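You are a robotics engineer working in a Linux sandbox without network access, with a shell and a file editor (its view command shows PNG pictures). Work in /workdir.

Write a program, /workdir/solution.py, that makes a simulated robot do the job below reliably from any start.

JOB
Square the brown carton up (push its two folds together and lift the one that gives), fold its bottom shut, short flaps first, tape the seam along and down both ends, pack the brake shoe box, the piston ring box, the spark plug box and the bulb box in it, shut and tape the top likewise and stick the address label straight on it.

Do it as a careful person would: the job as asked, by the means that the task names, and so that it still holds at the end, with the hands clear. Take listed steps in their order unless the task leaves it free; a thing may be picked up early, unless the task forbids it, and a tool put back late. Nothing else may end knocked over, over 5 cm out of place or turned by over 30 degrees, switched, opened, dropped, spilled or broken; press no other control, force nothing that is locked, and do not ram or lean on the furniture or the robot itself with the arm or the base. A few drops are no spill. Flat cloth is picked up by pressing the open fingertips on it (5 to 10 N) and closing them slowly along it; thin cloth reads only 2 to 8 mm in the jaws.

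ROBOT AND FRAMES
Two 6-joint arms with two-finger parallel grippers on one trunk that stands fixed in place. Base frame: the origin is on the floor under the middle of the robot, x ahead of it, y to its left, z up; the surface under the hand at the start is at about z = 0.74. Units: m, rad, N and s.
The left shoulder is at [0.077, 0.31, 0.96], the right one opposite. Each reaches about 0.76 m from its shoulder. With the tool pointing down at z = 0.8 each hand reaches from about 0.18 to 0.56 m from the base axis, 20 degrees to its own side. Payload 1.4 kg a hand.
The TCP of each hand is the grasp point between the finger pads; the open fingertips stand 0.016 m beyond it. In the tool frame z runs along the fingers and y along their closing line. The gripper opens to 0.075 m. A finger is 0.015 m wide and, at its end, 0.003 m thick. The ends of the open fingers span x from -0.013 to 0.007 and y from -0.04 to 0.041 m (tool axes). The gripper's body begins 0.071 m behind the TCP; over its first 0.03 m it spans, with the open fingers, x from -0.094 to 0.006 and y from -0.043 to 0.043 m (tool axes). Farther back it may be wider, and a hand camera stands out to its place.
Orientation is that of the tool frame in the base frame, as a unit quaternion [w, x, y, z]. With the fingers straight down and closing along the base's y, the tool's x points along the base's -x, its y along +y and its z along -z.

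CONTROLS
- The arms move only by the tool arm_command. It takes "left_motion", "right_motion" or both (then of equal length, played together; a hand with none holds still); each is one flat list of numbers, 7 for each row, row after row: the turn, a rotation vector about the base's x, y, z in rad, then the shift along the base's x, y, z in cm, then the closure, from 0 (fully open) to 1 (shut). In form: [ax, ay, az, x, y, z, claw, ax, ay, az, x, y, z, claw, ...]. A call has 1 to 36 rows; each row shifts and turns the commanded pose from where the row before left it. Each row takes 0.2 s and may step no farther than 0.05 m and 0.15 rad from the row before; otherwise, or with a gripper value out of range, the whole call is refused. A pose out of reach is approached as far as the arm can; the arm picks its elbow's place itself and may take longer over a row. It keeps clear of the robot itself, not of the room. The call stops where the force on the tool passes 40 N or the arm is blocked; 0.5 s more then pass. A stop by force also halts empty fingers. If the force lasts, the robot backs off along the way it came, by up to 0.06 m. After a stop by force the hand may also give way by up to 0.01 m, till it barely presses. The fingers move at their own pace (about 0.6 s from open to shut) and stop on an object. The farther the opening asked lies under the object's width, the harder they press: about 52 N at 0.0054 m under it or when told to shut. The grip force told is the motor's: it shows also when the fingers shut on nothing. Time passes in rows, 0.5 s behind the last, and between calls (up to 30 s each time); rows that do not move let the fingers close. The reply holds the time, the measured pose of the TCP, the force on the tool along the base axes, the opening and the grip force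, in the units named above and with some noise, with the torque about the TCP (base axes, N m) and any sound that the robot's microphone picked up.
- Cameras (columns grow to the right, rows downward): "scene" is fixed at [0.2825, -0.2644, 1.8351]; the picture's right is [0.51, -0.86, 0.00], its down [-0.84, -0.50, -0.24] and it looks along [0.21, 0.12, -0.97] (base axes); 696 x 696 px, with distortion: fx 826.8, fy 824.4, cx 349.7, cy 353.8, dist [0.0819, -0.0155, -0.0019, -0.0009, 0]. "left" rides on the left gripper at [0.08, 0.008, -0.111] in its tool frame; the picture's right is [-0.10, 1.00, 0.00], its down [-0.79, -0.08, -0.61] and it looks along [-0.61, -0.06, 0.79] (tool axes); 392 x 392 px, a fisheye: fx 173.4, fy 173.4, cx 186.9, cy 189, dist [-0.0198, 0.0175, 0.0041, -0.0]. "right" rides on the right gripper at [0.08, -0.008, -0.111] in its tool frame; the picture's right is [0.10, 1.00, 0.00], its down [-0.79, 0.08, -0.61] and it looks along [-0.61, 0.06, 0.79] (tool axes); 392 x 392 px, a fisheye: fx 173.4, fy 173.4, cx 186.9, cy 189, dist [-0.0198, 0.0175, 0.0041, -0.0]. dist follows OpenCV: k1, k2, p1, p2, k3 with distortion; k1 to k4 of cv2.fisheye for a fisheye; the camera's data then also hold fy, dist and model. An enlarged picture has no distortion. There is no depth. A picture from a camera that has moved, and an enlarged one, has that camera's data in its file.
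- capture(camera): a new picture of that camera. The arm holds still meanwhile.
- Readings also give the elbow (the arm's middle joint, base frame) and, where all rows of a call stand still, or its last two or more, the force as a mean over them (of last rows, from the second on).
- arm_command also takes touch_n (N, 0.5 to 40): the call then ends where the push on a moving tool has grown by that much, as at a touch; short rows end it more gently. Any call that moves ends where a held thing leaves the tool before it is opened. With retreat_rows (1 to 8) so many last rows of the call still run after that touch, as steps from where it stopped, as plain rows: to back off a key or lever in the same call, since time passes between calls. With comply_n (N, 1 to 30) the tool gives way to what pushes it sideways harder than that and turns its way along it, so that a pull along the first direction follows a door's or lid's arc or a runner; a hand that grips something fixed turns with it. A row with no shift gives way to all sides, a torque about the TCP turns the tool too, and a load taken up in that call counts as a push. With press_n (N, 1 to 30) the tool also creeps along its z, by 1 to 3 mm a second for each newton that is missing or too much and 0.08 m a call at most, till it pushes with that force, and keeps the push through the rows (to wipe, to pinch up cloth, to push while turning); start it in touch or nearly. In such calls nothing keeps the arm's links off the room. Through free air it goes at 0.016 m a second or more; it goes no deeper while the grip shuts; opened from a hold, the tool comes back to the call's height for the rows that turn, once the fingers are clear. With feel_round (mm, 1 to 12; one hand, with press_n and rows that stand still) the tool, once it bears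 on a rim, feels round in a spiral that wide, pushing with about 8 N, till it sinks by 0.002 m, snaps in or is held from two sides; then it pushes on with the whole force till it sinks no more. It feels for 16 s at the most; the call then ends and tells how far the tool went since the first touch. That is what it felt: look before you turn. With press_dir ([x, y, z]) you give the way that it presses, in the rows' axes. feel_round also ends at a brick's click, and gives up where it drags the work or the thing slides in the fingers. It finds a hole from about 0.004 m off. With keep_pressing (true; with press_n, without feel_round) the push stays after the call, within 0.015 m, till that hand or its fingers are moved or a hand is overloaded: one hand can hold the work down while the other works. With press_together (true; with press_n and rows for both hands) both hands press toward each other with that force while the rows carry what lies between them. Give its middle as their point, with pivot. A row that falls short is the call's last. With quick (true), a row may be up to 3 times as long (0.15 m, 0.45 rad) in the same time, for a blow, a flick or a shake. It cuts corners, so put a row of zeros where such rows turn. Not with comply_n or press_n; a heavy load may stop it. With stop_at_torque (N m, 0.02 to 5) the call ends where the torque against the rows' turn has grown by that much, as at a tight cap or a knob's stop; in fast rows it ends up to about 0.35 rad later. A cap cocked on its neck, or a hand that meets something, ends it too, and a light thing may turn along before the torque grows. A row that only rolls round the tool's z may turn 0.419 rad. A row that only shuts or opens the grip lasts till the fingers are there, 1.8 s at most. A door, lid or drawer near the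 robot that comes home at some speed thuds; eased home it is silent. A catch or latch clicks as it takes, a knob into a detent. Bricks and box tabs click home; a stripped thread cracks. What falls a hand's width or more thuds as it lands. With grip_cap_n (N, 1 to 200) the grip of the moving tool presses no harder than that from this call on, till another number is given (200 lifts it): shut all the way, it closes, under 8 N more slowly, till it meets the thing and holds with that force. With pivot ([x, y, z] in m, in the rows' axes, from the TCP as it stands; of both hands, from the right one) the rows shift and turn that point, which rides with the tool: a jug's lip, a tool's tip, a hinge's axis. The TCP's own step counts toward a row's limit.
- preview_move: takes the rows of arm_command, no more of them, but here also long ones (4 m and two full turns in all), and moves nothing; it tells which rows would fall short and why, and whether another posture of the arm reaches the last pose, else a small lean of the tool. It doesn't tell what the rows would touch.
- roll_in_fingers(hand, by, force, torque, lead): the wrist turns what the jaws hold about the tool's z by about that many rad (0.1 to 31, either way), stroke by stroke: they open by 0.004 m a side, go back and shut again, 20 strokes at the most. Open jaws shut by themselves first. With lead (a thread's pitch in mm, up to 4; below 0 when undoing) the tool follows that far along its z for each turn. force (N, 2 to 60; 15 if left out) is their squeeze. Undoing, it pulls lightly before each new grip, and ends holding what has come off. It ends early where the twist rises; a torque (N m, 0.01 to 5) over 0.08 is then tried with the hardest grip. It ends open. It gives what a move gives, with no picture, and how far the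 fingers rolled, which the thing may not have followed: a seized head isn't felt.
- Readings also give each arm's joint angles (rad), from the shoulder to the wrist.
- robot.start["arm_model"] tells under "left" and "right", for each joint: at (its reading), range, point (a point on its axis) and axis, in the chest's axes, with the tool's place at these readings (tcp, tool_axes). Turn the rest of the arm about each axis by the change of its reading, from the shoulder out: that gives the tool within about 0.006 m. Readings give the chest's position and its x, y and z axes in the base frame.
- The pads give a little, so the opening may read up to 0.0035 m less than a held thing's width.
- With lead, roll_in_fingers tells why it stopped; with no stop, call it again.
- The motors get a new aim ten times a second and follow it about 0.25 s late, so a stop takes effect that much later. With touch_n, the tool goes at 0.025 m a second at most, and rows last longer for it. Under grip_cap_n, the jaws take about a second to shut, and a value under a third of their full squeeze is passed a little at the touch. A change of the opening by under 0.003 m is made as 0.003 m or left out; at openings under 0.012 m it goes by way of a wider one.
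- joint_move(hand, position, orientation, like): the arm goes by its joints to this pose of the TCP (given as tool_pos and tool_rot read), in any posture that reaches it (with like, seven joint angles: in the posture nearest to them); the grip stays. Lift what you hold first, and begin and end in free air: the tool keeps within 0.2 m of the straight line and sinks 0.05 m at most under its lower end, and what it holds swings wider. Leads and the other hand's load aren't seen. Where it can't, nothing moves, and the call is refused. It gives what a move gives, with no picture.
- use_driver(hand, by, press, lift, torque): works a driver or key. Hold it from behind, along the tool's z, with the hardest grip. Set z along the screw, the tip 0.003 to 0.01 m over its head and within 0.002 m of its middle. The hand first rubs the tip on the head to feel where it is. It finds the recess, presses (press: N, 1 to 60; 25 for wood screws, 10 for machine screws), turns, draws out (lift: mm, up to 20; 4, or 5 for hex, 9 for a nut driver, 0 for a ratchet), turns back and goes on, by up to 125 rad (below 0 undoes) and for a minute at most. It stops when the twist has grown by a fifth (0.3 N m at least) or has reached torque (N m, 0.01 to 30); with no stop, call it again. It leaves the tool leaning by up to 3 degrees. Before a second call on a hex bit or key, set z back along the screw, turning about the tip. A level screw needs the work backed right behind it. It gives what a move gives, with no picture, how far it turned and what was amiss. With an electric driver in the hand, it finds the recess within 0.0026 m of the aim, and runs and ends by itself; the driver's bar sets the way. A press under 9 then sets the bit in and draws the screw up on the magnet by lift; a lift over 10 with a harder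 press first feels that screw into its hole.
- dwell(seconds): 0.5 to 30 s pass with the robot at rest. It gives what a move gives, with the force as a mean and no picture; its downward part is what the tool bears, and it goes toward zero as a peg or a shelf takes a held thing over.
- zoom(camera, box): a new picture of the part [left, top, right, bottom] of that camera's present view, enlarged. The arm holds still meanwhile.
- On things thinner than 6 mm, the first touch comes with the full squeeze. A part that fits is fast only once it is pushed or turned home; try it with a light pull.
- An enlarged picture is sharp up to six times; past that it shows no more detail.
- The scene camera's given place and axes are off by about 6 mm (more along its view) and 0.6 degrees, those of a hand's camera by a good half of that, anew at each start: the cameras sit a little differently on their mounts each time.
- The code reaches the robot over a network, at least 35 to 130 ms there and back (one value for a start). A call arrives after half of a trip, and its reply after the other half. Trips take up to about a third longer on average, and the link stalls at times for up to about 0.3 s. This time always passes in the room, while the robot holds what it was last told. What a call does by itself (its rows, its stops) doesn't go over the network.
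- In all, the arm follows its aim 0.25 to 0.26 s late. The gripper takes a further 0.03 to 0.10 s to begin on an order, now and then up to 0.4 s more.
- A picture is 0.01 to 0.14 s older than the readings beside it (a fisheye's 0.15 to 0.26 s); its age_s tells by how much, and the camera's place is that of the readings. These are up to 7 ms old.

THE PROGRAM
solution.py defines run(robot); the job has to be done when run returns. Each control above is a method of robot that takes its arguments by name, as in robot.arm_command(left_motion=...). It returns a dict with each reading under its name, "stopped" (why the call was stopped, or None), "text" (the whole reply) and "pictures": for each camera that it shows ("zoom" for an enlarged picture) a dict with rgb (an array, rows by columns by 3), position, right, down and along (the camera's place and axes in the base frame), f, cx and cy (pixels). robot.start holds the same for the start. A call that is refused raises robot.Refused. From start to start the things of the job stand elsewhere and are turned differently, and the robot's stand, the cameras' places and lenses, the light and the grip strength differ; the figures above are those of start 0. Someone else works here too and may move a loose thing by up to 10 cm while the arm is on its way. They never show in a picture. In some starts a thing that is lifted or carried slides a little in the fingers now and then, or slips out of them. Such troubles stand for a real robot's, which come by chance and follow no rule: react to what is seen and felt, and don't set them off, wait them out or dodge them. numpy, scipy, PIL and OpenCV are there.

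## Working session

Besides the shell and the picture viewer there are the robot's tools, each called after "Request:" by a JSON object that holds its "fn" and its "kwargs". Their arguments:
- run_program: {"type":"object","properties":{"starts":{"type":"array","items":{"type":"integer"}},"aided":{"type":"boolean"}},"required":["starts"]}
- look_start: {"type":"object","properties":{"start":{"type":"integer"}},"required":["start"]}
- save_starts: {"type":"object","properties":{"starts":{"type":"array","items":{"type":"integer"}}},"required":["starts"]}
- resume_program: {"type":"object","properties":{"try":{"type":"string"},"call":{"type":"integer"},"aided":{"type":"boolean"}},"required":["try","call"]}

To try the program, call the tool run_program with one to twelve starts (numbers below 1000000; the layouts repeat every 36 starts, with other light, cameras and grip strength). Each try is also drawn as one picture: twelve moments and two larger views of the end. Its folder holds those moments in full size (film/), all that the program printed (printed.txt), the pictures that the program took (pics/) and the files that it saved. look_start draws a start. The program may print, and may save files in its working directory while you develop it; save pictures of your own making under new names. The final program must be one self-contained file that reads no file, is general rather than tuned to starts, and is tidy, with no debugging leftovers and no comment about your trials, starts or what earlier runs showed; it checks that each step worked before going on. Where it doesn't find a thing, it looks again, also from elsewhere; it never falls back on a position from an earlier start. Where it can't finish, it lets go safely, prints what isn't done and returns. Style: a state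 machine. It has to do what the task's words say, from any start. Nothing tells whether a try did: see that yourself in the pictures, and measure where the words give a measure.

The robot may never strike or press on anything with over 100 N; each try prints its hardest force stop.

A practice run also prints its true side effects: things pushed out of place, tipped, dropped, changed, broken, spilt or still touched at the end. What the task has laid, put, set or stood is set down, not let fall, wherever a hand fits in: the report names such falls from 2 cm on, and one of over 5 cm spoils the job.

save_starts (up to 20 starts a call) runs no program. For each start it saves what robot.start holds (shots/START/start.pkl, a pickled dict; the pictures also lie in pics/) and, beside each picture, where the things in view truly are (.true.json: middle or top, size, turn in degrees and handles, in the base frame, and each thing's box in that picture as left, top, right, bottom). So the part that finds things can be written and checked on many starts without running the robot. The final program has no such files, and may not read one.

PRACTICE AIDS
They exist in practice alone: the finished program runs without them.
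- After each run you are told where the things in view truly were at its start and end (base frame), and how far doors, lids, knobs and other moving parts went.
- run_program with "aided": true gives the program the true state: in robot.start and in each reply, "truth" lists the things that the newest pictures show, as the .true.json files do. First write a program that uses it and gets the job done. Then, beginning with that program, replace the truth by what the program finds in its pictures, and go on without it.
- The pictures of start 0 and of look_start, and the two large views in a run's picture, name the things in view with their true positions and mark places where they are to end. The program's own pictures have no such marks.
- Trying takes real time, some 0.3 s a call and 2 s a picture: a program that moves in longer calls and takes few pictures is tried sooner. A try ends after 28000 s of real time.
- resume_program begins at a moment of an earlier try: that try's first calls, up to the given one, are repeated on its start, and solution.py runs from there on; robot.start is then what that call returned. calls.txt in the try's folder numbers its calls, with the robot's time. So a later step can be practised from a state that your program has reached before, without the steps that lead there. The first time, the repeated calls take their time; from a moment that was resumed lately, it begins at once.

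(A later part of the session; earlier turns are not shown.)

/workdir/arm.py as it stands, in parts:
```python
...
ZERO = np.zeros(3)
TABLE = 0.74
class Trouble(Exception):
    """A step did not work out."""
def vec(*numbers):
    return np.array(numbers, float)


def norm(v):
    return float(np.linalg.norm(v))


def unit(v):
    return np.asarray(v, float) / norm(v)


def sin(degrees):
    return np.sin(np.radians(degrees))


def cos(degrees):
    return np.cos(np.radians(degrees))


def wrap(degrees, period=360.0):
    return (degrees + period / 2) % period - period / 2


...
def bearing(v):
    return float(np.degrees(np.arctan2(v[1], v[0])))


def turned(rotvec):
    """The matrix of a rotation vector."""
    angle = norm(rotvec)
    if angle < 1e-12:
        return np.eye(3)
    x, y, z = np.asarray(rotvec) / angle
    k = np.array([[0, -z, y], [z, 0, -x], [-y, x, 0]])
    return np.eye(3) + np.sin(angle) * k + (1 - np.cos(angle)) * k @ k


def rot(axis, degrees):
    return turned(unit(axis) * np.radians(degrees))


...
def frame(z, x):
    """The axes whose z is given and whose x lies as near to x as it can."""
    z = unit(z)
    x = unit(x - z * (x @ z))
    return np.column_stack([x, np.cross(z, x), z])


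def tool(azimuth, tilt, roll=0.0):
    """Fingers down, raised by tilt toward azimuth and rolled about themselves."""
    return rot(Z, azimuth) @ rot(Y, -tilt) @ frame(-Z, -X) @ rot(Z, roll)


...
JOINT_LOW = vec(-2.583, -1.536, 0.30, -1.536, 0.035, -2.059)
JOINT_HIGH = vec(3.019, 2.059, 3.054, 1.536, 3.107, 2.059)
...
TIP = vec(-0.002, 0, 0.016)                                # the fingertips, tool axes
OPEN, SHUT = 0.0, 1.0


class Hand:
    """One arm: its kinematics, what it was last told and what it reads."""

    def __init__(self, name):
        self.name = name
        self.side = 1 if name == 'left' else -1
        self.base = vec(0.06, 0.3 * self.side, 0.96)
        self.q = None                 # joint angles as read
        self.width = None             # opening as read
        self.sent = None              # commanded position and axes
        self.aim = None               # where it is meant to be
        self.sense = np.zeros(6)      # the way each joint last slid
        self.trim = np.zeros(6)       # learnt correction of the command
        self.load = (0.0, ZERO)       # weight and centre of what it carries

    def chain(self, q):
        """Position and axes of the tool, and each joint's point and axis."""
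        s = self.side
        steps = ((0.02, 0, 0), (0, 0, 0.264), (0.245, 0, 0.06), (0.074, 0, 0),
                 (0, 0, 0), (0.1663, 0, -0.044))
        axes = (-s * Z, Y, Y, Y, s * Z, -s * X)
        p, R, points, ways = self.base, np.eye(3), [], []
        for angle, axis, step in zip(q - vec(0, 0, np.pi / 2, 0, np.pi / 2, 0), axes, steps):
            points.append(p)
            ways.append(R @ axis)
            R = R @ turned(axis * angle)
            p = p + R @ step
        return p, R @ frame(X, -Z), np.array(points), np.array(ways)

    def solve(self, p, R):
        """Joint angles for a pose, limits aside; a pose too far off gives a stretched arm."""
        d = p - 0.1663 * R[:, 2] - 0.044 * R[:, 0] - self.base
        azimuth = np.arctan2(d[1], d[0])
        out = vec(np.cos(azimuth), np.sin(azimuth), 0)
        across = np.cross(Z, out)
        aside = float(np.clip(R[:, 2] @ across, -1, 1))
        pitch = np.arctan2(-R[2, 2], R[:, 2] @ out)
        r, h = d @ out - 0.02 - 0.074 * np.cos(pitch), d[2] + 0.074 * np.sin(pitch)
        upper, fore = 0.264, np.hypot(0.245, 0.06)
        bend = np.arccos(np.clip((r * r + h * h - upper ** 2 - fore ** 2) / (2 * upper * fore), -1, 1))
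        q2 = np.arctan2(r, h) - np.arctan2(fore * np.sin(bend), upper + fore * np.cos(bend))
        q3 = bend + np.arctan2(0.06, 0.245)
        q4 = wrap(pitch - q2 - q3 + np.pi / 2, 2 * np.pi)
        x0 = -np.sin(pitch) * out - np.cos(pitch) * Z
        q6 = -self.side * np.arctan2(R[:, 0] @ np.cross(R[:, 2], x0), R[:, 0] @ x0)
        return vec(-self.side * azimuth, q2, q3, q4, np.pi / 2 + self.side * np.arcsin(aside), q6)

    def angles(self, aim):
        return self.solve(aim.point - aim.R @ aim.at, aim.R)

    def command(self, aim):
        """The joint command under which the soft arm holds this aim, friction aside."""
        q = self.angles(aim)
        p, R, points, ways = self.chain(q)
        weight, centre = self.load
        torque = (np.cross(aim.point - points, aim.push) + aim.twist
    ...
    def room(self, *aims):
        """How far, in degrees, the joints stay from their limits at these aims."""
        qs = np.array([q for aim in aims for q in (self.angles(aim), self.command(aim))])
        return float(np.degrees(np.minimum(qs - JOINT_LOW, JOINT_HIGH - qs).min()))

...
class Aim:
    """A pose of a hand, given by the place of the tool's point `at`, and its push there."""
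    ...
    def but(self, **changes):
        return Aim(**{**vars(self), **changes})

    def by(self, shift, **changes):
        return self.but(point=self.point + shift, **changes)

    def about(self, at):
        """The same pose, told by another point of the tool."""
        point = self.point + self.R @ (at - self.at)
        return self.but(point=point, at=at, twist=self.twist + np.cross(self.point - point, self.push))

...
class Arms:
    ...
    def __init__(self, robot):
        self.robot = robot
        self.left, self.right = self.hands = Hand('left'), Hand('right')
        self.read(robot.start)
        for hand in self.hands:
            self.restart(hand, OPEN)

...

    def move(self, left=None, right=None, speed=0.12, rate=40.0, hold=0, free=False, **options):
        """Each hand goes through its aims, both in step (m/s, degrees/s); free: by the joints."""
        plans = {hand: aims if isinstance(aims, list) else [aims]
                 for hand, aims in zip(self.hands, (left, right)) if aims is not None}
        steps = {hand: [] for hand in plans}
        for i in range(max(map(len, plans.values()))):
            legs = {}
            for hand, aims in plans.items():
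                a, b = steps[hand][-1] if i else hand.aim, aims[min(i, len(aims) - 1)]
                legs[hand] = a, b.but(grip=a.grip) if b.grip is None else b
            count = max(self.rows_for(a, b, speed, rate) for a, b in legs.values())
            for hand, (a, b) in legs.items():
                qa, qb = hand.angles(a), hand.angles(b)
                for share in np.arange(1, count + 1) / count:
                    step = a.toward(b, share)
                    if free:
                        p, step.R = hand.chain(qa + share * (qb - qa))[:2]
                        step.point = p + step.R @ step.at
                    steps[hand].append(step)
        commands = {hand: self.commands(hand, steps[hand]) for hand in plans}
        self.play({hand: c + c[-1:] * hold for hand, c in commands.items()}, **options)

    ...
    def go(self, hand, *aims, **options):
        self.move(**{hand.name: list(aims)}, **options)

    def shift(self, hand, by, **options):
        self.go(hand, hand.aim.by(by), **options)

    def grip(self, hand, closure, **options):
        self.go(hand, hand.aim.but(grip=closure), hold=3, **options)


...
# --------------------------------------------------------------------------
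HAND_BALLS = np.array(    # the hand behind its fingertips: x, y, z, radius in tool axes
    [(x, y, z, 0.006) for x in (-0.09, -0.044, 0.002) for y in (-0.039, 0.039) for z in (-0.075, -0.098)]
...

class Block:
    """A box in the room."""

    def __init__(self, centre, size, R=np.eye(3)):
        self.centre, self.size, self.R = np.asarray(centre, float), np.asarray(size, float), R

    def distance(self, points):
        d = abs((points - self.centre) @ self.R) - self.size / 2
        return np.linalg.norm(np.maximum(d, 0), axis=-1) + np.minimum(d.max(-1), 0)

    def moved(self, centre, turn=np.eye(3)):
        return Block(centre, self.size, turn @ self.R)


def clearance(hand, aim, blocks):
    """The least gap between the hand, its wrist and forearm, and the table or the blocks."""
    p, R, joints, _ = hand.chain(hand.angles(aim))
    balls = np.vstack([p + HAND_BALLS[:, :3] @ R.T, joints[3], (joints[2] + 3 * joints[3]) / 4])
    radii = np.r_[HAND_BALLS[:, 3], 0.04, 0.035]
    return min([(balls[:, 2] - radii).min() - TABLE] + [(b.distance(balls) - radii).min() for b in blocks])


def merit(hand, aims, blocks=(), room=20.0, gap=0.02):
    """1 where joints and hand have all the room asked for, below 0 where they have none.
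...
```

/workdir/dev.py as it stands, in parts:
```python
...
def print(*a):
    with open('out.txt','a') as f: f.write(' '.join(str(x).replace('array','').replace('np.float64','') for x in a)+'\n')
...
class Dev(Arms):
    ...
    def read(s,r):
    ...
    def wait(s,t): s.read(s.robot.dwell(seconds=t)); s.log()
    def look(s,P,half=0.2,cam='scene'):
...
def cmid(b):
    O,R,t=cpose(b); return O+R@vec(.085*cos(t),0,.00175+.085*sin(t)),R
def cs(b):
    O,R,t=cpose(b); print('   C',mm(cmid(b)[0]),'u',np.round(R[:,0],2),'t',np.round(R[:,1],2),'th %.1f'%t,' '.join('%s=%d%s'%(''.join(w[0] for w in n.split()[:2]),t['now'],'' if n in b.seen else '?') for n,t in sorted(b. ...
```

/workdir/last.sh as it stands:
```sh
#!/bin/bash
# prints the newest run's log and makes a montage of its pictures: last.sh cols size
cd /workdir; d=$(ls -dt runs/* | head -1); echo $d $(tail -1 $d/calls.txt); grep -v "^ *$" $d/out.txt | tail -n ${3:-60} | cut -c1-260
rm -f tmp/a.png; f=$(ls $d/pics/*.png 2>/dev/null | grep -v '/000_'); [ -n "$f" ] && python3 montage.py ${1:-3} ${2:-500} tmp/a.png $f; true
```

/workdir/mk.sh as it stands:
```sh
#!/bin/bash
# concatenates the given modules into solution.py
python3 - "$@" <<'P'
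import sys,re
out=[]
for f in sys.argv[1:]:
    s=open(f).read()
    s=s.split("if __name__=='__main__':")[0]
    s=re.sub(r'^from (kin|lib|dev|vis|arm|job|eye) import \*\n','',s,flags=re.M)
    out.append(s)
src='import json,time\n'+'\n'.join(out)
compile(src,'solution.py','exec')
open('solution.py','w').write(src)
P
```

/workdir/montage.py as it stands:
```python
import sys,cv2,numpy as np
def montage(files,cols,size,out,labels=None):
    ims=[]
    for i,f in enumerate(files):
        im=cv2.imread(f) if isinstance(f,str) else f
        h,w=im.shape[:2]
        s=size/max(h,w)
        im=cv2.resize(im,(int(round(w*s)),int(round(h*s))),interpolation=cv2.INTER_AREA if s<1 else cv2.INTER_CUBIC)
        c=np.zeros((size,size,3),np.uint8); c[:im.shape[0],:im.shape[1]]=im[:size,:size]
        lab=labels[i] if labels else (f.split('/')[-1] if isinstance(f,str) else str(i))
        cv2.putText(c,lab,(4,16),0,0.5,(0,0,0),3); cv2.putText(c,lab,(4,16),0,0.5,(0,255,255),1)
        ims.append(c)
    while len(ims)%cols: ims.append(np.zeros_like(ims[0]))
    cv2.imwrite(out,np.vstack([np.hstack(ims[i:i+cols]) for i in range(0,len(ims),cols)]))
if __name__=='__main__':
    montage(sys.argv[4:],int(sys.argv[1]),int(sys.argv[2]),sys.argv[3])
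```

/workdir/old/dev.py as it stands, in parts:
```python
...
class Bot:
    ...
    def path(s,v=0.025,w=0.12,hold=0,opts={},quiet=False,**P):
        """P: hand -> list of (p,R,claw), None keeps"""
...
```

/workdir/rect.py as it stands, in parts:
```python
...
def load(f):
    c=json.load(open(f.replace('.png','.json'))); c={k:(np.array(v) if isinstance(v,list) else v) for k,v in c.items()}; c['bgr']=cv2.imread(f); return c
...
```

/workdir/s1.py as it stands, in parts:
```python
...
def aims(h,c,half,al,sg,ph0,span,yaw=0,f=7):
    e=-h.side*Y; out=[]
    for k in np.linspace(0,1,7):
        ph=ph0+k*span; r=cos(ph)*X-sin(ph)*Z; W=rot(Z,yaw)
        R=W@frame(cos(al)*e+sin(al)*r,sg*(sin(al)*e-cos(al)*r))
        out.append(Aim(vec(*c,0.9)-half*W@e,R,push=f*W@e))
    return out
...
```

```bash
cd /workdir; cat > job.py <<'E'
from dev import *
def grip_for(width): return 1-width/0.075
def roll_path(c,Rc,edge,yaw,slant,side,off,lead=12,reach=0.137):
    """c,Rc: lying tube (Rc=[u,t,n], t away from the robot); edge: where the far lower edge ends"""
    E=vec(0,reach,-0.0885); H=vec(0,-0.0507,0.0868); P=vec(off,-0.137+0.016,0.0868)
    Rt=frame(vec(sin(slant),cos(slant),0),side*vec(cos(slant),-sin(slant),0))
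    e0=c+Rc@E; out=[]; y0=bearing(Rc[:,1])
    for phi,k,dz,ld in ((0,0,0,0),(10,0.1,0.004,0.3),(22,0.5,0.008,0.6),(34,0.9,0.006,1),(45,1,0.0,1),(57,1,-0.004,1),(70,1,-0.004,0.7),(80,1,-0.002,0.3),(90,1,0,0)):
        R=rot(Z,y0+k*(yaw-y0))@np.column_stack([-Y,X,Z])@rot(X,-phi); e=e0+k*(edge-e0)+dz*Z
        F=R@rot(X,-lead*ld); h=e+R@(H-E)
        out.append((Aim(h+F@(P-H),F@Rt,SHUT,at=ZERO),Block(e-R@E,vec(0.247,0.274,0.177),R)))
    return out
def stand_up(b,edge,yaw=0):
    c,Rc=cmid(b); h=b.left
    opts=[(s,sd,o) for s in (10,20,30,40,50) for sd in (1,-1) for o in (-0.06,-0.03,0)]
    def score(a):
        p=roll_path(c,Rc,edge,yaw,*a); return merit(h,[x[0] for x in p],[[x[1]] for x in p],gap=0.01)+2*a[2]
    a=max(opts,key=score); print(a,'%.2f'%score(a)); p=[x[0] for x in roll_path(c,Rc,edge,yaw,*a)]
    print([round(h.room(x)) for x in p])
    g=p[0].but(grip=grip_for(0.04)); pre=g.by(-0.06*Rc[:,1])
    b.go(h,pre.by(0.05*Z),free=True); b.go(h,pre,g); b.grip(h,SHUT); cs(b)
    for x in p[1:]: b.go(h,x,speed=0.1,rate=30); cs(b)
    b.grip(h,grip_for(0.04)); cs(b)
    b.shift(h,-0.05*h.aim.R[:,2]+0.02*Z); cs(b)
E
cat > exp.py <<'E'
from job import *
@guard
def run(b):
    b.go(b.left,b.left.aim.by(0.12*Z))
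    stand_up(b,vec(0.31,-0.17,TABLE))
    b.wait(3); cs(b); b.look(vec(0.4,-0.17,0.9),0.3)
E
cat > tmp/t.py <<'E'
import sys; sys.path.insert(0,'.')
from job import *
import builtins
h=Hand('left')
for c,e in (((0.448,-0.184),(0.31,-0.17)),((0.35,-0.26),(0.27,-0.22)),((0.5,-0.11),(0.38,-0.11)),((0.35,-0.11),(0.27,-0.11))):
    c=vec(*c,0.8285); Rc=np.column_stack([-Y,X,Z])
    r=[]
    for a in [(s,sd,o) for s in (10,20,30,40,50) for sd in (1,-1) for o in (-0.06,-0.03,0)]:
        p=roll_path(c,Rc,vec(*e,TABLE),0,*a); r.append((round(merit(h,[x[0] for x in p],[[x[1]] for x in p],gap=0.01),2),a,[round(h.room(x[0])) for x in p]))
    for x in sorted(r)[::-1][:3]: builtins.print(c,x)
E
python3 tmp/t.py; ./mk.sh arm.py dev.py job.py exp.py
```

```text
[ 0.448 -0.184  0.829] (np.float64(-0.19), (50, -1, -0.06), [2, 33, 48, 59, 69, 61, 49, 35, -4])
[ 0.448 -0.184  0.829] (np.float64(-0.64), (50, -1, -0.03), [7, 36, 55, 66, 71, 60, 45, 23, -4])
[ 0.448 -0.184  0.829] (np.float64(-0.92), (40, -1, -0.06), [5, 39, 56, 64, 58, 46, 32, -4, -4])
[ 0.35  -0.26   0.829] (np.float64(-0.18), (50, -1, -0.06), [11, 39, 58, 65, 70, 61, 50, 35, -4])
[ 0.35  -0.26   0.829] (np.float64(-0.58), (50, -1, -0.03), [17, 43, 57, 65, 69, 58, 39, 19, -4])
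[ 0.35  -0.26   0.829] (np.float64(-0.71), (30, -1, -0.06), [21, 33, 39, 47, 38, 26, -4, -4, -4])
[ 0.5   -0.11   0.829] (np.float64(-0.89), (40, 1, -0.06), [-6, 19, 7, -6, -8, -7, -4, -3, -4])
[ 0.5   -0.11   0.829] (np.float64(-0.95), (50, 1, -0.06), [-4, 20, 8, -4, -7, -7, -6, -5, -3])
[ 0.5   -0.11   0.829] (np.float64(-0.95), (30, -1, -0.06), [1, 40, 53, 62, 48, 31, -4, -4, -4])
[ 0.35  -0.11   0.829] (np.float64(-0.18), (30, -1, -0.03), [0, 34, 39, 52, 44, 35, 25, 14, -4])
[ 0.35  -0.11   0.829] (np.float64(-0.19), (40, -1, 0), [0, 39, 48, 58, 57, 48, 38, 30, -4])
[ 0.35  -0.11   0.829] (np.float64(-0.25), (40, -1, -0.03), [-5, 33, 46, 58, 58, 49, 40, 32, 15])
```

```bash
cd /workdir; python3 - <<'E'
s=open('job.py').read()
s=s.replace("for phi,k,dz,ld in ((0,0,0,0),(10,0.1,0.004,0.3),(22,0.5,0.008,0.6),(34,0.9,0.006,1),(45,1,0.0,1),(57,1,-0.004,1),(70,1,-0.004,0.7),(80,1,-0.002,0.3),(90,1,0,0)):",
"for phi,k,dz,ld in ((0,0,0,0),(10,0.1,0.004,8),(22,0.5,0.008,10),(34,0.9,0.006,12),(45,1,0.0,12),(57,1,-0.004,10),(70,1,-0.004,2),(80,1,-0.002,-6),(90,1,0,-16)):")
s=s.replace("F=R@rot(X,-lead*ld); h=e+R@(H-E)","F=R@rot(X,-ld); h=e+R@(H-E)")
s=s.replace("Aim(h+F@(P-H),F@Rt,SHUT,at=ZERO)","Aim(h+F@(P-H),F@rot(X,-12*(phi==0))@Rt,SHUT,at=ZERO)")
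s=s.replace("for s in (10,20,30,40,50)","for s in (30,40,50)")
open('job.py','w').write(s)
E
python3 tmp/t.py; ./mk.sh arm.py dev.py job.py exp.py
```

```text
[ 0.448 -0.184  0.829] (np.float64(0.53), (40, -1, -0.06), [26, 47, 58, 64, 58, 49, 42, 37, 31])
[ 0.448 -0.184  0.829] (np.float64(0.5), (40, -1, -0.03), [30, 48, 59, 63, 57, 47, 37, 24, 14])
[ 0.448 -0.184  0.829] (np.float64(-0.04), (50, -1, -0.03), [23, 43, 57, 66, 71, 62, 54, 45, 39])
[ 0.35  -0.26   0.829] (np.float64(0.53), (40, -1, -0.06), [37, 46, 50, 58, 55, 47, 41, 32, 27])
[ 0.35  -0.26   0.829] (np.float64(-0.02), (50, -1, -0.03), [33, 49, 59, 65, 69, 60, 49, 40, 36])
[ 0.35  -0.26   0.829] (np.float64(-0.03), (50, -1, -0.06), [28, 47, 59, 65, 70, 63, 58, 51, 47])
[ 0.5   -0.11   0.829] (np.float64(0.47), (40, -1, -0.06), [18, 40, 48, 60, 60, 47, 37, 25, 8])
[ 0.5   -0.11   0.829] (np.float64(-0.06), (50, -1, -0.03), [16, 39, 48, 58, 71, 59, 49, 34, 22])
[ 0.5   -0.11   0.829] (np.float64(-0.07), (50, -1, -0.06), [12, 36, 42, 52, 66, 59, 50, 42, 32])
[ 0.35  -0.11   0.829] (np.float64(1.14), (20, -1, -0.06), [21, 28, 36, 36, 31, 26, 22, 21, 23])
[ 0.35  -0.11   0.829] (np.float64(0.99), (30, -1, 0), [31, 36, 42, 51, 43, 35, 30, 28, 28])
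[ 0.35  -0.11   0.829] (np.float64(0.99), (30, -1, -0.03), [31, 37, 42, 52, 44, 38, 34, 32, 34])
```

Request:
{"fn": "resume_program", "kwargs": {"try": "024_start20", "call": 28, "aided": true}}

```text
start 20: the program ran to its end; ended at 79 s after 16 calls; force stops 0; side effects: none; picture: runs/032_start20/film.png
truly, at the start (base frame, m): brown carton middle [0.45, -0.165, 0.742], turned -90.0 degrees; brake shoe box middle [0.313, 0.063, 0.758], turned -77.0 degrees; brown carton inside top [0.405, -0.165, 0.828], turned -90.0 degrees; piston ring box middle [0.407, 0.212, 0.75], turned 168.0 degrees; spark plug box middle [0.509, 0.239, 0.752], turned 155.0 degrees; bulb box middle [0.638, -0.043, 0.759], turned 2.0 degrees; address label middle [0.635, 0.15, 0.815], turned -90.0 degrees; brown carton front bottom flap middle [0.356, -0.165, 0.742], turned to 0.0 degrees (shut 90.0, open 0.0); brown carton left bottom flap middle [0.36, -0.13, 0.749], turned to 0.0 degrees (shut 90.0, open 0.0); brown carton left wall middle [0.45, -0.13, 0.749], turned to 2.0 degrees (shut 90.0, open 0.0); brown carton back bottom flap middle [0.356, -0.335, 0.752], turned to 0.0 degrees (shut 90.0, open 0.0); brown carton back wall middle [0.45, -0.335, 0.752], turned to 178.0 degrees (shut 90.0, open 0.0); brown carton left top flap middle [0.54, -0.13, 0.749], turned to 0.0 degrees (shut 90.0, open 0.0); brown carton front top flap middle [0.544, -0.165, 0.742], turned to 0.0 degrees (shut 90.0, open 0.0); brown carton back top flap middle [0.544, -0.335, 0.752], turned to 0.0 degrees (shut 90.0, open 0.0); label feeder middle [0.661, 0.15, 0.777], turned -90.0 degrees
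truly, at the end (base frame, m): brown carton middle [0.429, -0.192, 0.742], turned -85.0 degrees; brake shoe box middle [0.313, 0.063, 0.758], turned -77.0 degrees; piston ring box middle [0.407, 0.212, 0.75], turned 168.0 degrees; spark plug box middle [0.509, 0.239, 0.752], turned 155.0 degrees; bulb box middle [0.638, -0.043, 0.759], turned 2.0 degrees; address label middle [0.635, 0.15, 0.815], turned -90.0 degrees; brown carton back wall middle [0.437, -0.282, 0.889], turned to 122.2 degrees (shut 90.0, open 0.0); brown carton left wall middle [0.423, -0.116, 0.817], turned to 57.8 degrees (shut 90.0, open 0.0); brown carton left top flap middle [0.513, -0.109, 0.816], turned to 0.6 degrees (shut 90.0, open 0.0); brown carton back top flap middle [0.531, -0.274, 0.889], turned to 0.0 degrees (shut 90.0, open 0.0); brown carton right wall middle [0.443, -0.358, 0.815], turned to 57.8 degrees (shut 90.0, open 0.0); brown carton right bottom flap middle [0.354, -0.366, 0.814], turned to -0.0 degrees (shut 90.0, open 0.0); red tape gun middle [0.484, -0.596, 0.769], turned 10.0 degrees; brown carton left bottom flap middle [0.333, -0.124, 0.817], turned to 0.1 degrees (shut 90.0, open 0.0); brown carton back bottom flap middle [0.343, -0.29, 0.889], turned to 0.0 degrees (shut 90.0, open 0.0); brown carton right top flap middle [0.533, -0.351, 0.814], turned to -0.0 degrees (shut 90.0, open 0.0)
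truly, parts that move: brown carton front bottom flap turns from 90 (shut) to 0 (open) degrees: 0 at the start, 0 to 0.1 on the way, 0.1 at the end; brown carton left bottom flap turns from 90 (shut) to 0 (open) degrees: 0 at the start, 0 to 0.1 on the way, 0.1 at the end; brown carton left wall turns from 90 (shut) to 0 (open) degrees: 2 at the start, 2 to 92.1 on the way, 57.8 at the end; brown carton back bottom flap turns from 90 (shut) to 0 (open) degrees: 0 at the start, 0 to 0 on the way, 0 at the end; brown carton back wall turns from 90 (shut) to 0 (open) degrees: 178 at the start, 87.9 to 178 on the way, 122.2 at the end; brown carton left top flap turns from 90 (shut) to 0 (open) degrees: 0 at the start, 0 to 0.6 on the way, 0.6 at the end; brown carton front top flap turns from 90 (shut) to 0 (open) degrees: 0 at the start, 0 to 0 on the way, 0 at the end; brown carton back top flap turns from 90 (shut) to 0 (open) degrees: 0 at the start, 0 to 0 on the way, 0 at the end
```

```bash
cd /workdir; ./last.sh 2 500
```

```text
runs/032_start20 44 78.9 s zoom
resumed 024_start20 28 dt 0.00
#29 | l [457  10 950] e[7 2 0] r[ 0 -2  0] F[-1 -1 -3]
(40, -1, -0.03) 0.44
[27, 46, 61, 64, 57, 47, 37, 24, 14]
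#30 | l [ 266 -145  960] e[-3 -2 -6] r[ 0  2 -1] F[ 1 -4 -2] w40.0
#31 | l [ 331 -144  915] e[2 3 0] r[1 0 1] F[-2  4  2] w40.0
#32 | l [ 330 -146  915] e[ 1  1 -1] r[1 0 0] F[-3  4  2]
   C [ 433 -237  816] u [ 0.08 -1.   -0.  ] t [ 1.    0.08 -0.  ] th 57.8  
#33 | l [ 340 -151  983] e[ 2 -2 12] r[-2 -1  0] F[ 0  0 -2]
   C [ 433 -237  816] u [ 0.08 -1.   -0.  ] t [ 1.    0.08 -0.  ] th 57.8  
#34 | l [ 281 -150 1024] e[ 1 -3  6] r[-1 -1 -1] F[ 1  0 -3]
   C [ 433 -237  816] u [ 0.08 -1.   -0.  ] t [ 1.    0.08 -0.  ] th 57.8  
#35 | l [ 232 -141 1049] e[1 1 2] r[ 0 -1  0] F[ 0  1 -2]
   C [ 433 -237  816] u [ 0.08 -1.   -0.  ] t [ 1.    0.08 -0.  ] th 57.8  
#36 | l [ 269 -139 1063] e[6 1 7] r[-1 -2  1] F[-1  4 -3]
   C [ 433 -237  816] u [ 0.08 -1.   -0.  ] t [ 1.    0.08 -0.  ] th 57.8  
#37 | l [ 332 -138 1057] e[4 2 3] r[-1 -1  1] F[-3  5 -3]
   C [ 433 -237  816] u [ 0.08 -1.   -0.  ] t [ 1.    0.08 -0.  ] th 57.8  
#38 | l [ 391 -137 1042] e[2 3 3] r[ 0 -1  0] F[-5  7 -5]
   C [ 433 -237  816] u [ 0.08 -1.   -0.  ] t [ 1.    0.08 -0.  ] th 57.8  
#39 | l [ 432 -136 1023] e[2 4 2] r[ 0 -1  1] F[-7  6 -4]
   C [ 433 -237  816] u [ 0.08 -1.   -0.  ] t [ 1.    0.08 -0.  ] th 57.8  
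#40 | l [ 467 -138  999] e[1 2 4] r[0 0 1] F[-6  6 -3]
   C [ 433 -237  816] u [ 0.08 -1.   -0.  ] t [ 1.    0.08 -0.  ] th 57.8  
#41 | l [ 467 -139 1001] e[1 1 6] r[0 0 0] F[-7  6 -4] w40.0
   C [ 433 -237  816] u [ 0.08 -1.   -0.  ] t [ 1.    0.08 -0.  ] th 57.8  
#42 | l [ 460 -111 1033] e[  5  -4 -19] r[1 1 0] F[-1 -2 -1] w40.0
   C [ 433 -237  816] u [ 0.08 -1.   -0.  ] t [ 1.    0.08 -0.  ] th 57.8  
   C [ 433 -237  816] u [ 0.08 -1.   -0.  ] t [ 1.    0.08 -0.  ] th 57.8  
```

```bash
cd /workdir; python3 - <<'E'
s=open('arm.py').read()
# batch-capable kinematics
a=s.index("    def chain(self, q):"); z=s.index("    def angles(self, aim):")
s=s[:a]+'''    def chain(self, q):
        """Position and axes of the tool, and each joint's point and axis (for one q or many)."""
        s = self.side
        steps = ((0.02, 0, 0), (0, 0, 0.264), (0.245, 0, 0.06), (0.074, 0, 0),
                 (0, 0, 0), (0.1663, 0, -0.044))
        axes = (-s * Z, Y, Y, Y, s * Z, -s * X)
        q = q - vec(0, 0, np.pi / 2, 0, np.pi / 2, 0)
        p, R, points, ways = self.base + 0 * q[..., :3], np.eye(3), [], []
        for i, (axis, step) in enumerate(zip(axes, steps)):
            R = R @ about(axis, q[..., i])
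            points.append(p)
            ways.append(R @ axis)
            p = p + R @ step
        return p, R @ np.column_stack([-Z, Y, X]), np.stack(points, -2), np.stack(ways, -2)

    def solve(self, p, R):
        """Joint angles for one pose or many, limits aside; too far a pose gives a stretched arm."""
        x, z = R[..., 0], R[..., 2]
        d = p - 0.1663 * z - 0.044 * x - self.base
        azimuth = np.arctan2(d[..., 1], d[..., 0])
        out = about(Z, azimuth) @ X
        aside = np.clip(z[..., 1] * out[..., 0] - z[..., 0] * out[..., 1], -1, 1)
        pitch = np.arctan2(-z[..., 2], (z * out).sum(-1))
        r, h = (d * out).sum(-1) - 0.02 - 0.074 * np.cos(pitch), d[..., 2] + 0.074 * np.sin(pitch)
        upper, fore = 0.264, np.hypot(0.245, 0.06)
        bend = np.arccos(np.clip((r * r + h * h - upper ** 2 - fore ** 2) / (2 * upper * fore), -1, 1))
        q2 = np.arctan2(r, h) - np.arctan2(fore * np.sin(bend), upper + fore * np.cos(bend))
        q3 = bend + np.arctan2(0.06, 0.245)
        q4 = wrap(pitch - q2 - q3 + np.pi / 2, 2 * np.pi)
        x0 = -np.sin(pitch)[..., None] * out - np.cos(pitch)[..., None] * Z
        q6 = -self.side * np.arctan2((x * np.cross(z, x0)).sum(-1), (x * x0).sum(-1))
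        return np.stack([-self.side * azimuth, q2, q3, q4, np.pi / 2 + self.side * np.arcsin(aside), q6], -1)

    def balls(self, q, width):
        """Centres and radii of balls that stand in for forearm, hand and fingers."""
        p, R, joints, _ = self.chain(q)
        fingers = FINGER_BALLS + np.outer(np.sign(FINGER_BALLS[:, 1]), vec(0, width / 2, 0, 0))
        own = np.vstack([fingers, HAND_BALLS, self.carried])
        elbow, wrist = joints[..., 2:3, :], joints[..., 3:4, :]
        arm = elbow + vec(0, 0.25, 0.5, 0.75, 1)[:, None] * (wrist - elbow)
        centres = p[..., None, :] + own[:, :3] @ np.swapaxes(R, -1, -2)
        return np.concatenate([centres, arm], -2), np.r_[own[:, 3], 0.05, 0.045, 0.04, 0.04, 0.04]

    def gaps(self, q, blocks, width=0.0, table=TABLE):
        """The least gap to the table, the other arm and the blocks, for one q or many."""
        centres, radii = self.balls(q, width)
        others, their_radii = self.other.balls(self.other.q, self.other.width)
        apart = np.linalg.norm(centres[..., 1::3, None, :] - others[1::2], axis=-1)
        gaps = [(centres[..., 2] - radii).min(-1) - table,
                (apart - radii[1::3, None] - their_radii[1::2]).min((-1, -2)) - 0.02]
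        return np.min(gaps + [(block.distance(centres) - radii).min(-1) for block in blocks], axis=0)

    def route(self, goal, blocks, margin=0.03):
        """Joint angles by way of which the arm gets to the goal with room to spare."""
        ends = np.array([self.angles(self.aim), self.angles(goal)])
        width = max(self.width, opening(goal.grip if goal.grip is not None else self.aim.grip))
        at_ends = self.gaps(ends, blocks, width)
        chance = np.random.default_rng(0)
        best, spread = ends[0] + vec(1, 2)[:, None] / 3 * (ends[1] - ends[0]), 0.0
        for spread in (0.0, 0.25, 0.5, 0.25, 0.12):
            vias = best + spread * chance.normal(size=(100 if spread else 1, 2, 6)) * vec(1, 1, 1, 1, 1, 0.4)
            vias = np.clip(np.concatenate([best[None], vias]), JOINT_LOW + 0.05, JOINT_HIGH - 0.05)
            knots = np.concatenate([0 * vias[:, :1] + ends[0], vias, 0 * vias[:, :1] + ends[1]], 1)
            q = np.concatenate([np.linspace(knots[:, i], knots[:, i + 1], 9, axis=1) for i in range(3)], 1)
            strides = np.linalg.norm(np.diff(q, axis=1, prepend=q[:, :1]) * vec(4, 4, 4, 2, 2, 1) / 10, axis=-1)
            gone = np.cumsum(strides, 1)
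            wanted = np.minimum(margin, np.minimum(at_ends[0] + 0.2 * gone, at_ends[1] + 0.2 * (gone[:, -1:] - gone)))
            lack = np.maximum(wanted - self.gaps(q, blocks, width) - 0.003, 0).max(1)
            pick = np.argmin(gone[:, -1] + 50 * lack)
            best = vias[pick]
            if spread == 0 and lack[pick] == 0:
                break
        if lack[pick] > margin:
            raise Trouble('there is no free way for the %s hand' % self.name)
        return best

    def aim_at(self, q, grip=None):
        p, R = self.chain(q)[:2]
        return Aim(p + R @ TIP, R, grip)

'''+s[z:]
s=s.replace('''def turned(rotvec):
    """The matrix of a rotation vector."""
    angle = norm(rotvec)
    if angle < 1e-12:
        return np.eye(3)
    x, y, z = np.asarray(rotvec) / angle
    k = np.array([[0, -z, y], [z, 0, -x], [-y, x, 0]])
    return np.eye(3) + np.sin(angle) * k + (1 - np.cos(angle)) * k @ k


def rot(axis, degrees):
    return turned(unit(axis) * np.radians(degrees))
''','''def about(axis, radians):
    """The matrix of a turn about a unit axis, or a stack of them for many angles."""
    x, y, z = axis
    k = np.array([[0, -z, y], [z, 0, -x], [-y, x, 0]])
    radians = np.asarray(radians)[..., None, None]
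    return np.eye(3) + np.sin(radians) * k + (1 - np.cos(radians)) * (k @ k)


def rot(axis, degrees):
    return about(unit(axis), np.radians(degrees))


def turned(rotvec):
    return about(unit(rotvec), norm(rotvec)) if norm(rotvec) > 1e-12 else np.eye(3)
''')
s=s.replace('''OPEN, SHUT = 0.0, 1.0
''','''OPEN, SHUT = 0.0, 1.0
FINGER_BALLS = np.array(    # x, y, z, radius in tool axes, with the jaws shut
    [(x, side * r, z, r) for side in (1, -1)
     for x, z, r in ((-0.003, 0.011, 0.004), (-0.004, -0.008, 0.007), (-0.003, -0.035, 0.009),
                     (-0.035, -0.025, 0.007), (-0.065, -0.055, 0.007))])
HAND_BALLS = np.array(
    [(x, y, z, 0.008) for x in (-0.088, -0.044, 0.0) for y in (-0.037, 0, 0.037) for z in (-0.078, -0.098)]
    + [(0.03, 0, -0.125, 0.012), (0.055, 0, -0.125, 0.014), (0.08, 0, -0.111, 0.02),
       (-0.044, 0, -0.125, 0.035), (-0.044, 0, -0.166, 0.038), (-0.044, 0, -0.2, 0.038)])
NOTHING = np.zeros((0, 4))


def closure(width):
    return float(np.clip(1 - width / 0.075, 0, 1))


def opening(grip):
    return 0.075 * (1 - grip)
''')
s=s.replace("""# weight and centre of what it carries
""","""# weight and centre of what it carries
        self.carried = NOTHING        # balls that stand in for what it carries
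        self.other = None
""")
s=s.replace("""        self.read(robot.start)
        for hand""","""        self.left.other, self.right.other = self.right, self.left
        self.read(robot.start)
        for hand""")
s=s.replace('''    def shift(self, hand, by''','''    def travel(self, hand, goal, blocks, *then, **options):
        """Round the blocks to the goal, and from there straight on through further aims."""
        vias = [hand.aim_at(q, goal.grip) for q in hand.route(goal, blocks)]
        self.go(hand, *vias, goal, *then, free=3, **{'speed': 0.25, 'rate': 60, **options})

    def shift(self, hand, by''')
s=s.replace("hold=0, free=False,","hold=0, free=0,").replace("; free: by the joints.","; the first `free` by the joints.")
s=s.replace("                    if free:\n","                    if i < free:\n")
s=s.replace("def grip(self, hand, closure, **options):\n        self.go(hand, hand.aim.but(grip=closure)","def grip(self, hand, grip, **options):\n        self.go(hand, hand.aim.but(grip=grip)")
a=s.index("HAND_BALLS = np.array(    # the hand behind"); z=s.index("class Block:")
s=s[:a]+s[z:]
a=s.index("def clearance(hand")
s=s[:a]+'''def merit(hand, aims, blocks=(), room=20.0, gap=0.02, table=TABLE):
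    """1 where joints and hand have all the room asked for at every aim, below 0 where they have none.

    The aims may hold stacks of candidate poses; blocks is one list for all aims, or a list for each.
    """
    lists = blocks if blocks and isinstance(blocks[0], list) else [blocks] * len(aims)
    joints = free = 1.5
    for aim, near in zip(aims, lists):
        q = hand.angles(aim)
        joints = np.minimum(joints, np.degrees(np.minimum(q - JOINT_LOW, JOINT_HIGH - q).min(-1)) / room)
        free = np.minimum(free, hand.gaps(q, near, opening(aim.grip or 0), table) / gap)
    return np.minimum(joints, free) + 0.05 * (joints + free)


def cone(axis, toward, leans, swings, rolls):
    """A stack of tool axes that lean from axis toward a direction swung about it, in several rolls."""
    stack = []
    for lean in leans:
        for swing in swings if lean else swings[:1]:
            side = rot(axis, swing) @ unit(toward - axis * (toward @ axis))
            base = frame(cos(lean) * axis + sin(lean) * side, sin(lean) * axis - cos(lean) * side)
            stack.append(base @ rot(Z, np.array(rolls)))
    return np.concatenate(stack)
'''
open('arm.py','w').write(s)
s=open('dev.py').read()
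s+='''

def things(b,*skip):
    out=[Block((0,0,0.85),(0.16,0.4,0.3))]
    for n,t in b.T.items():
        if n in skip or not (n.endswith('box') or n in('label feeder','red tape gun') or 'leaflet' in n or 'sheet' in n): continue
        out.append(Block(t['centre'],t['size'],rot(Z,t.get('turn',0))))
    return out
'''
open('dev.py','w').write(s)
E
python3 - <<'E'
import json,sys,time
sys.path.insert(0,'/workdir')
import glob
f=glob.glob('/workdir/shots/20/pics/*scene*true.json')[0]
for t in json.load(open(f)):
    if 'flap' not in t['name'] and 'wall' not in t['name']: print({k:v for k,v in t.items() if k!='box'})
from arm import *
h=Hand('left'); g=Hand('right'); h.other=g; g.other=h
h.q=vec(-0.515, 0.117, 1.81, 1.229, 1.574, -0.503); g.q=vec(0.506, 0.213, 1.681, 1.246, 1.557, 0.496); h.width=g.width=0.075
p,R=h.chain(h.q)[:2]; print(p,R.round(2),h.solve(p,R)); Q=np.array([h.q,h.q+0.1]); print(h.solve(*h.chain(Q)[:2]))
h.aim=h.aim_at(h.q,0)
t=time.time(); print(h.route(Aim(vec(0.3,-0.15,0.9),tool(-40,80),0),[Block((0.45,-0.05,0.83),(0.27,0.25,0.18))]),time.time()-t)
E
```

```text
Traceback (most recent call last):
  File "<stdin>", line 6, in <module>
TypeError: string indices must be integers, not 'str'
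```

```bash
cd /workdir; python3 - <<'E'
import json,sys,time
sys.path.insert(0,'/workdir')
import glob
f=glob.glob('/workdir/shots/20/pics/*scene*true.json')[0]
d=json.load(open(f)); print(d.keys())
for t in [v for v in d.values() if isinstance(v,list)][0]:
    if 'flap' not in t['name'] and 'wall' not in t['name']: print({k:v for k,v in t.items() if k!='box'})
from arm import *
h=Hand('left'); g=Hand('right'); h.other=g; g.other=h
h.q=vec(-0.515, 0.117, 1.81, 1.229, 1.574, -0.503); g.q=vec(0.506, 0.213, 1.681, 1.246, 1.557, 0.496); h.width=g.width=0.075
p,R=h.chain(h.q)[:2]; print(p,R.round(2),h.solve(p,R)); Q=np.array([h.q,h.q+0.1]); print(h.solve(*h.chain(Q)[:2]))
h.aim=h.aim_at(h.q,0)
t=time.time(); print(h.route(Aim(vec(0.27,-0.15,0.9),tool(-40,80),0),[Block((0.45,-0.05,0.83),(0.27,0.25,0.18))]),time.time()-t)
E
```

```text
dict_keys(['time_s', 'things'])
{'name': 'brown carton', 'centre': [0.45, -0.165, 0.742], 'size': [0.24, 0.101, 0.004], 'yaw': -90.0, 'tilt': 0, 'foot_top_z': [0.74, 0.743]}
{'name': 'brake shoe box', 'centre': [0.313, 0.063, 0.758], 'size': [0.115, 0.055, 0.036], 'yaw': -77.0, 'tilt': 0, 'foot_top_z': [0.74, 0.776]}
{'name': 'brown carton inside', 'top': [0.405, -0.165, 0.828], 'size': [0.228, 0.158], 'yaw': -90.0}
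{'name': 'piston ring box', 'centre': [0.407, 0.212, 0.75], 'size': [0.058, 0.056, 0.02], 'yaw': 168.0, 'tilt': 0, 'foot_top_z': [0.74, 0.76]}
{'name': 'spark plug box', 'centre': [0.509, 0.239, 0.752], 'size': [0.085, 0.026, 0.024], 'yaw': 155.0, 'tilt': 0, 'foot_top_z': [0.74, 0.764]}
{'name': 'bulb box', 'centre': [0.638, -0.043, 0.759], 'size': [0.075, 0.04, 0.038], 'yaw': 2.0, 'tilt': 0, 'foot_top_z': [0.74, 0.778]}
{'name': 'address label', 'centre': [0.635, 0.15, 0.815], 'size': [0.076, 0.114, 0.0], 'yaw': -90.0, 'tilt': 0, 'foot_top_z': [0.814, 0.816]}
{'name': 'label feeder', 'centre': [0.661, 0.15, 0.777], 'size': [0.12, 0.118, 0.075], 'yaw': -90.0, 'tilt': 0, 'foot_top_z': [0.74, 0.815]}
[0.27500489 0.44666391 0.95334179] [[-1.   -0.01 -0.01]
 [-0.01  1.   -0.  ]
 [ 0.01 -0.   -1.  ]] [-0.515  0.117  1.81   1.229  1.574 -0.503]
[[-0.515  0.117  1.81   1.229  1.574 -0.503]
 [-0.415  0.217  1.91   1.329  1.674 -0.403]]
[[ 0.03176176 -0.26890238  1.94554829  1.25369758  1.16975096 -0.38658676]
 [ 1.57645145 -0.02800544  2.29871091 -0.13778987  1.77548897 -0.30620983]] 0.26663661003112793
```

```bash
cd /workdir; python3 - <<'E'
s=open('dev.py').read()
s=s.replace("t.get('turn',0)","t['yaw']").replace("out=[Block((0,0,0.85),(0.16,0.4,0.3))]","out=[Block((0,0,0.85),(0.12,0.3,0.3)),Block((0.80,-0.165,0.87),(0.2,0.42,0.27))]")
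s+='''def tube(b,size=(0.247,0.274,0.177)):
    c,R=cmid(b); return Block(c,size,R)
'''
open('dev.py','w').write(s)
s=open('job.py').read()
s=s.replace("b.go(h,pre.by(0.05*Z),free=True); b.go(h,pre,g); b.grip(h,SHUT); cs(b)","b.travel(h,pre,things(b)+[tube(b)],g); cs(b); b.grip(h,SHUT); cs(b)")
s=s.replace("return merit(h,[x[0] for x in p],[[x[1]] for x in p],gap=0.01)+2*a[2]","return merit(h,[x[0] for x in p])+2*a[2]").replace("for s in (30,40,50)","for s in (20,30,40)").replace("grip_for","closure").replace("def closure(width): return 1-width/0.075\n","")
open('job.py','w').write(s)
E
sed -i '/b.left.aim.by(0.12/d' exp.py; ./mk.sh arm.py dev.py job.py exp.py
```

```text
(no output)
```

Request:
{"fn": "resume_program", "kwargs": {"try": "024_start20", "call": 28, "aided": true}}

```text
start 20: the program ran to its end; ended at 77 s after 14 calls; force stops 0; side effects: none; picture: runs/033_start20/film.png
truly, at the start (base frame, m): brown carton middle [0.45, -0.165, 0.742], turned -90.0 degrees; brake shoe box middle [0.313, 0.063, 0.758], turned -77.0 degrees; brown carton inside top [0.405, -0.165, 0.828], turned -90.0 degrees; piston ring box middle [0.407, 0.212, 0.75], turned 168.0 degrees; spark plug box middle [0.509, 0.239, 0.752], turned 155.0 degrees; bulb box middle [0.638, -0.043, 0.759], turned 2.0 degrees; address label middle [0.635, 0.15, 0.815], turned -90.0 degrees; brown carton front bottom flap middle [0.356, -0.165, 0.742], turned to 0.0 degrees (shut 90.0, open 0.0); brown carton left bottom flap middle [0.36, -0.13, 0.749], turned to 0.0 degrees (shut 90.0, open 0.0); brown carton left wall middle [0.45, -0.13, 0.749], turned to 2.0 degrees (shut 90.0, open 0.0); brown carton back bottom flap middle [0.356, -0.335, 0.752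], turned to 0.0 degrees (shut 90.0, open 0.0); brown carton back wall middle [0.45, -0.335, 0.752], turned to 178.0 degrees (shut 90.0, open 0.0); brown carton left top flap middle [0.54, -0.13, 0.749], turned to 0.0 degrees (shut 90.0, open 0.0); brown carton front top flap middle [0.544, -0.165, 0.742], turned to 0.0 degrees (shut 90.0, open 0.0); brown carton back top flap middle [0.544, -0.335, 0.752], turned to 0.0 degrees (shut 90.0, open 0.0); label feeder middle [0.661, 0.15, 0.777], turned -90.0 degrees
truly, at the end (base frame, m): brown carton middle [0.292, -0.165, 0.876], turned -89.0 degrees; brake shoe box middle [0.313, 0.063, 0.758], turned -77.0 degrees; brown carton inside top [0.379, -0.164, 0.921], turned -89.0 degrees; piston ring box middle [0.407, 0.212, 0.75], turned 168.0 degrees; spark plug box middle [0.509, 0.239, 0.752], turned 155.0 degrees; bulb box middle [0.638, -0.043, 0.759], turned 2.0 degrees; address label middle [0.635, 0.15, 0.815], turned -90.0 degrees; brown carton back bottom flap middle [0.465, -0.165, 0.97], turned to 1.5 degrees (shut 90.0, open 0.0); brown carton left bottom flap middle [0.377, -0.044, 0.966], turned to -0.0 degrees (shut 90.0, open 0.0); brown carton back wall middle [0.466, -0.165, 0.876], turned to 91.0 degrees (shut 90.0, open 0.0); brown carton front bottom flap middle [0.292, -0.165, 0.97], turned to -0.2 degrees (shut 90.0, open 0.0); brown carton left wall middle [0.377, -0.044, 0.876], turned to 89.0 degrees (shut 90.0, open 0.0); brown carton right bottom flap middle [0.381, -0.287, 0.966], turned to -0.0 degrees (shut 90.0, open 0.0); red tape gun middle [0.484, -0.596, 0.769], turned 10.0 degrees; brown carton right wall middle [0.381, -0.287, 0.876], turned to 89.0 degrees (shut 90.0, open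 0.0); brown carton left top flap middle [0.377, -0.044, 0.787], turned to 0.6 degrees (shut 90.0, open 0.0)
truly, parts that move: brown carton front bottom flap turns from 90 (shut) to 0 (open) degrees: 0 at the start, -0.2 to 0.1 on the way, -0.2 at the end; brown carton left bottom flap turns from 90 (shut) to 0 (open) degrees: 0 at the start, 0 to 0 on the way, -0 at the end; brown carton left wall turns from 90 (shut) to 0 (open) degrees: 2 at the start, 2 to 92.1 on the way, 89 at the end; brown carton back bottom flap turns from 90 (shut) to 0 (open) degrees: 0 at the start, -5.2 to 15.8 on the way, 1.5 at the end; brown carton back wall turns from 90 (shut) to 0 (open) degrees: 178 at the start, 87.9 to 178 on the way, 91 at the end; brown carton left top flap turns from 90 (shut) to 0 (open) degrees: 0 at the start, 0 to 0.6 on the way, 0.6 at the end; brown carton front top flap turns from 90 (shut) to 0 (open) degrees: 0 at the start, 0 to 0 on the way, 0 at the end; brown carton back top flap turns from 90 (shut) to 0 (open) degrees: 0 at the start, 0 to 0 on the way, -0 at the end
```

```bash
cd /workdir; ./last.sh 2 500
```

```text
runs/033_start20 42 77.2 s zoom
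resumed 024_start20 28 dt 0.00
(40, -1, -0.06) 1.18
[23, 46, 57, 64, 58, 49, 42, 37, 31]
#29 | l [ 335 -116  922] e[4 2 6] r[-1 -1  1] F[-1  3  1] w40.0
   C [ 448 -184  829] u [-0.06 -1.    0.  ] t [ 1.   -0.06  0.  ] th 92.1  
#30 | l [ 334 -119  920] e[ 3 -2  5] r[-1  0  0] F[-1  3  2] w2.8
   C [ 447 -185  832] u [-0.07 -1.   -0.02] t [ 1.   -0.07 -0.02] th 91.6 bb=-5 
#31 | l [ 340 -119  970] e[ 0 -1 -1] r[0 0 0] F[ 0  1 -3] w2.5
   C [ 429 -183  862] u [-0.08 -1.   -0.04] t [ 0.97 -0.07 -0.24] th 90.9  
#32 | l [ 282 -120 1017] e[ 0 -3 -1] r[ 0  0 -1] F[ 1  1 -3] w2.5
   C [ 343 -181  885] u [-0.08 -1.   -0.04] t [ 0.89 -0.05 -0.46] th 90.4  
#33 | l [ 233 -113 1046] e[ 2 -1 -1] r[0 0 0] F[ 2  0 -3] w2.5
   C [ 262 -173  898] u [-0.06 -1.   -0.03] t [ 0.76 -0.03 -0.65] th 90.4 bb=-1 
#34 | l [ 269 -107 1054] e[ 6  3 -1] r[ 0 -1  1] F[-1  4 -4] w2.5
   C [ 274 -166  904] u [-0.04 -1.   -0.03] t [ 0.64 -0.   -0.77] th 90.8 bb=-2 
#35 | l [ 329 -108 1051] e[ 2  2 -3] r[0 0 1] F[-3  5 -4] w2.5
   C [ 303 -166  903] u [-0.05 -1.   -0.02] t [ 0.47 -0.01 -0.88] th 89.6  
#36 | l [ 388 -110 1039] e[-1  0  0] r[0 0 0] F[-5  4 -4] w2.5
   C [ 345 -167  898] u [-0.06 -1.   -0.  ] t [ 0.34 -0.02 -0.94] th 88.9 bb=2 
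#37 | l [ 428 -108 1023] e[-3  2  2] r[0 1 1] F[-6  5 -3] w2.5
   C [ 372 -166  891] u [-0.06 -1.    0.  ] t [ 0.19 -0.01 -0.98] th 90.5 bb=7 
#38 | l [ 461 -108 1000] e[-5  2  5] r[0 1 1] F[-6  6 -2] w2.8
   C [ 395 -166  880] u [-0.06 -1.    0.  ] t [ 0.04 -0.01 -1.  ] th 91.3 bb=15 
#39 | l [ 463 -109 1001] e[-3  1  5] r[0 0 0] F[-6  5 -2] w39.7
   C [ 379 -165  876] u [ 0.02 -1.   -0.  ] t [ 0.  0. -1.] th 89.0  
#40 | l [ 458  -80 1055] e[ 3 -2  3] r[-1 -1  0] F[ 0  0 -1] w39.7
   C [ 379 -165  876] u [ 0.02 -1.   -0.  ] t [ 0.  0. -1.] th 89.0  
   C [ 379 -165  876] u [ 0.02 -1.   -0.  ] t [ 0.  0. -1.] th 89.0  
```

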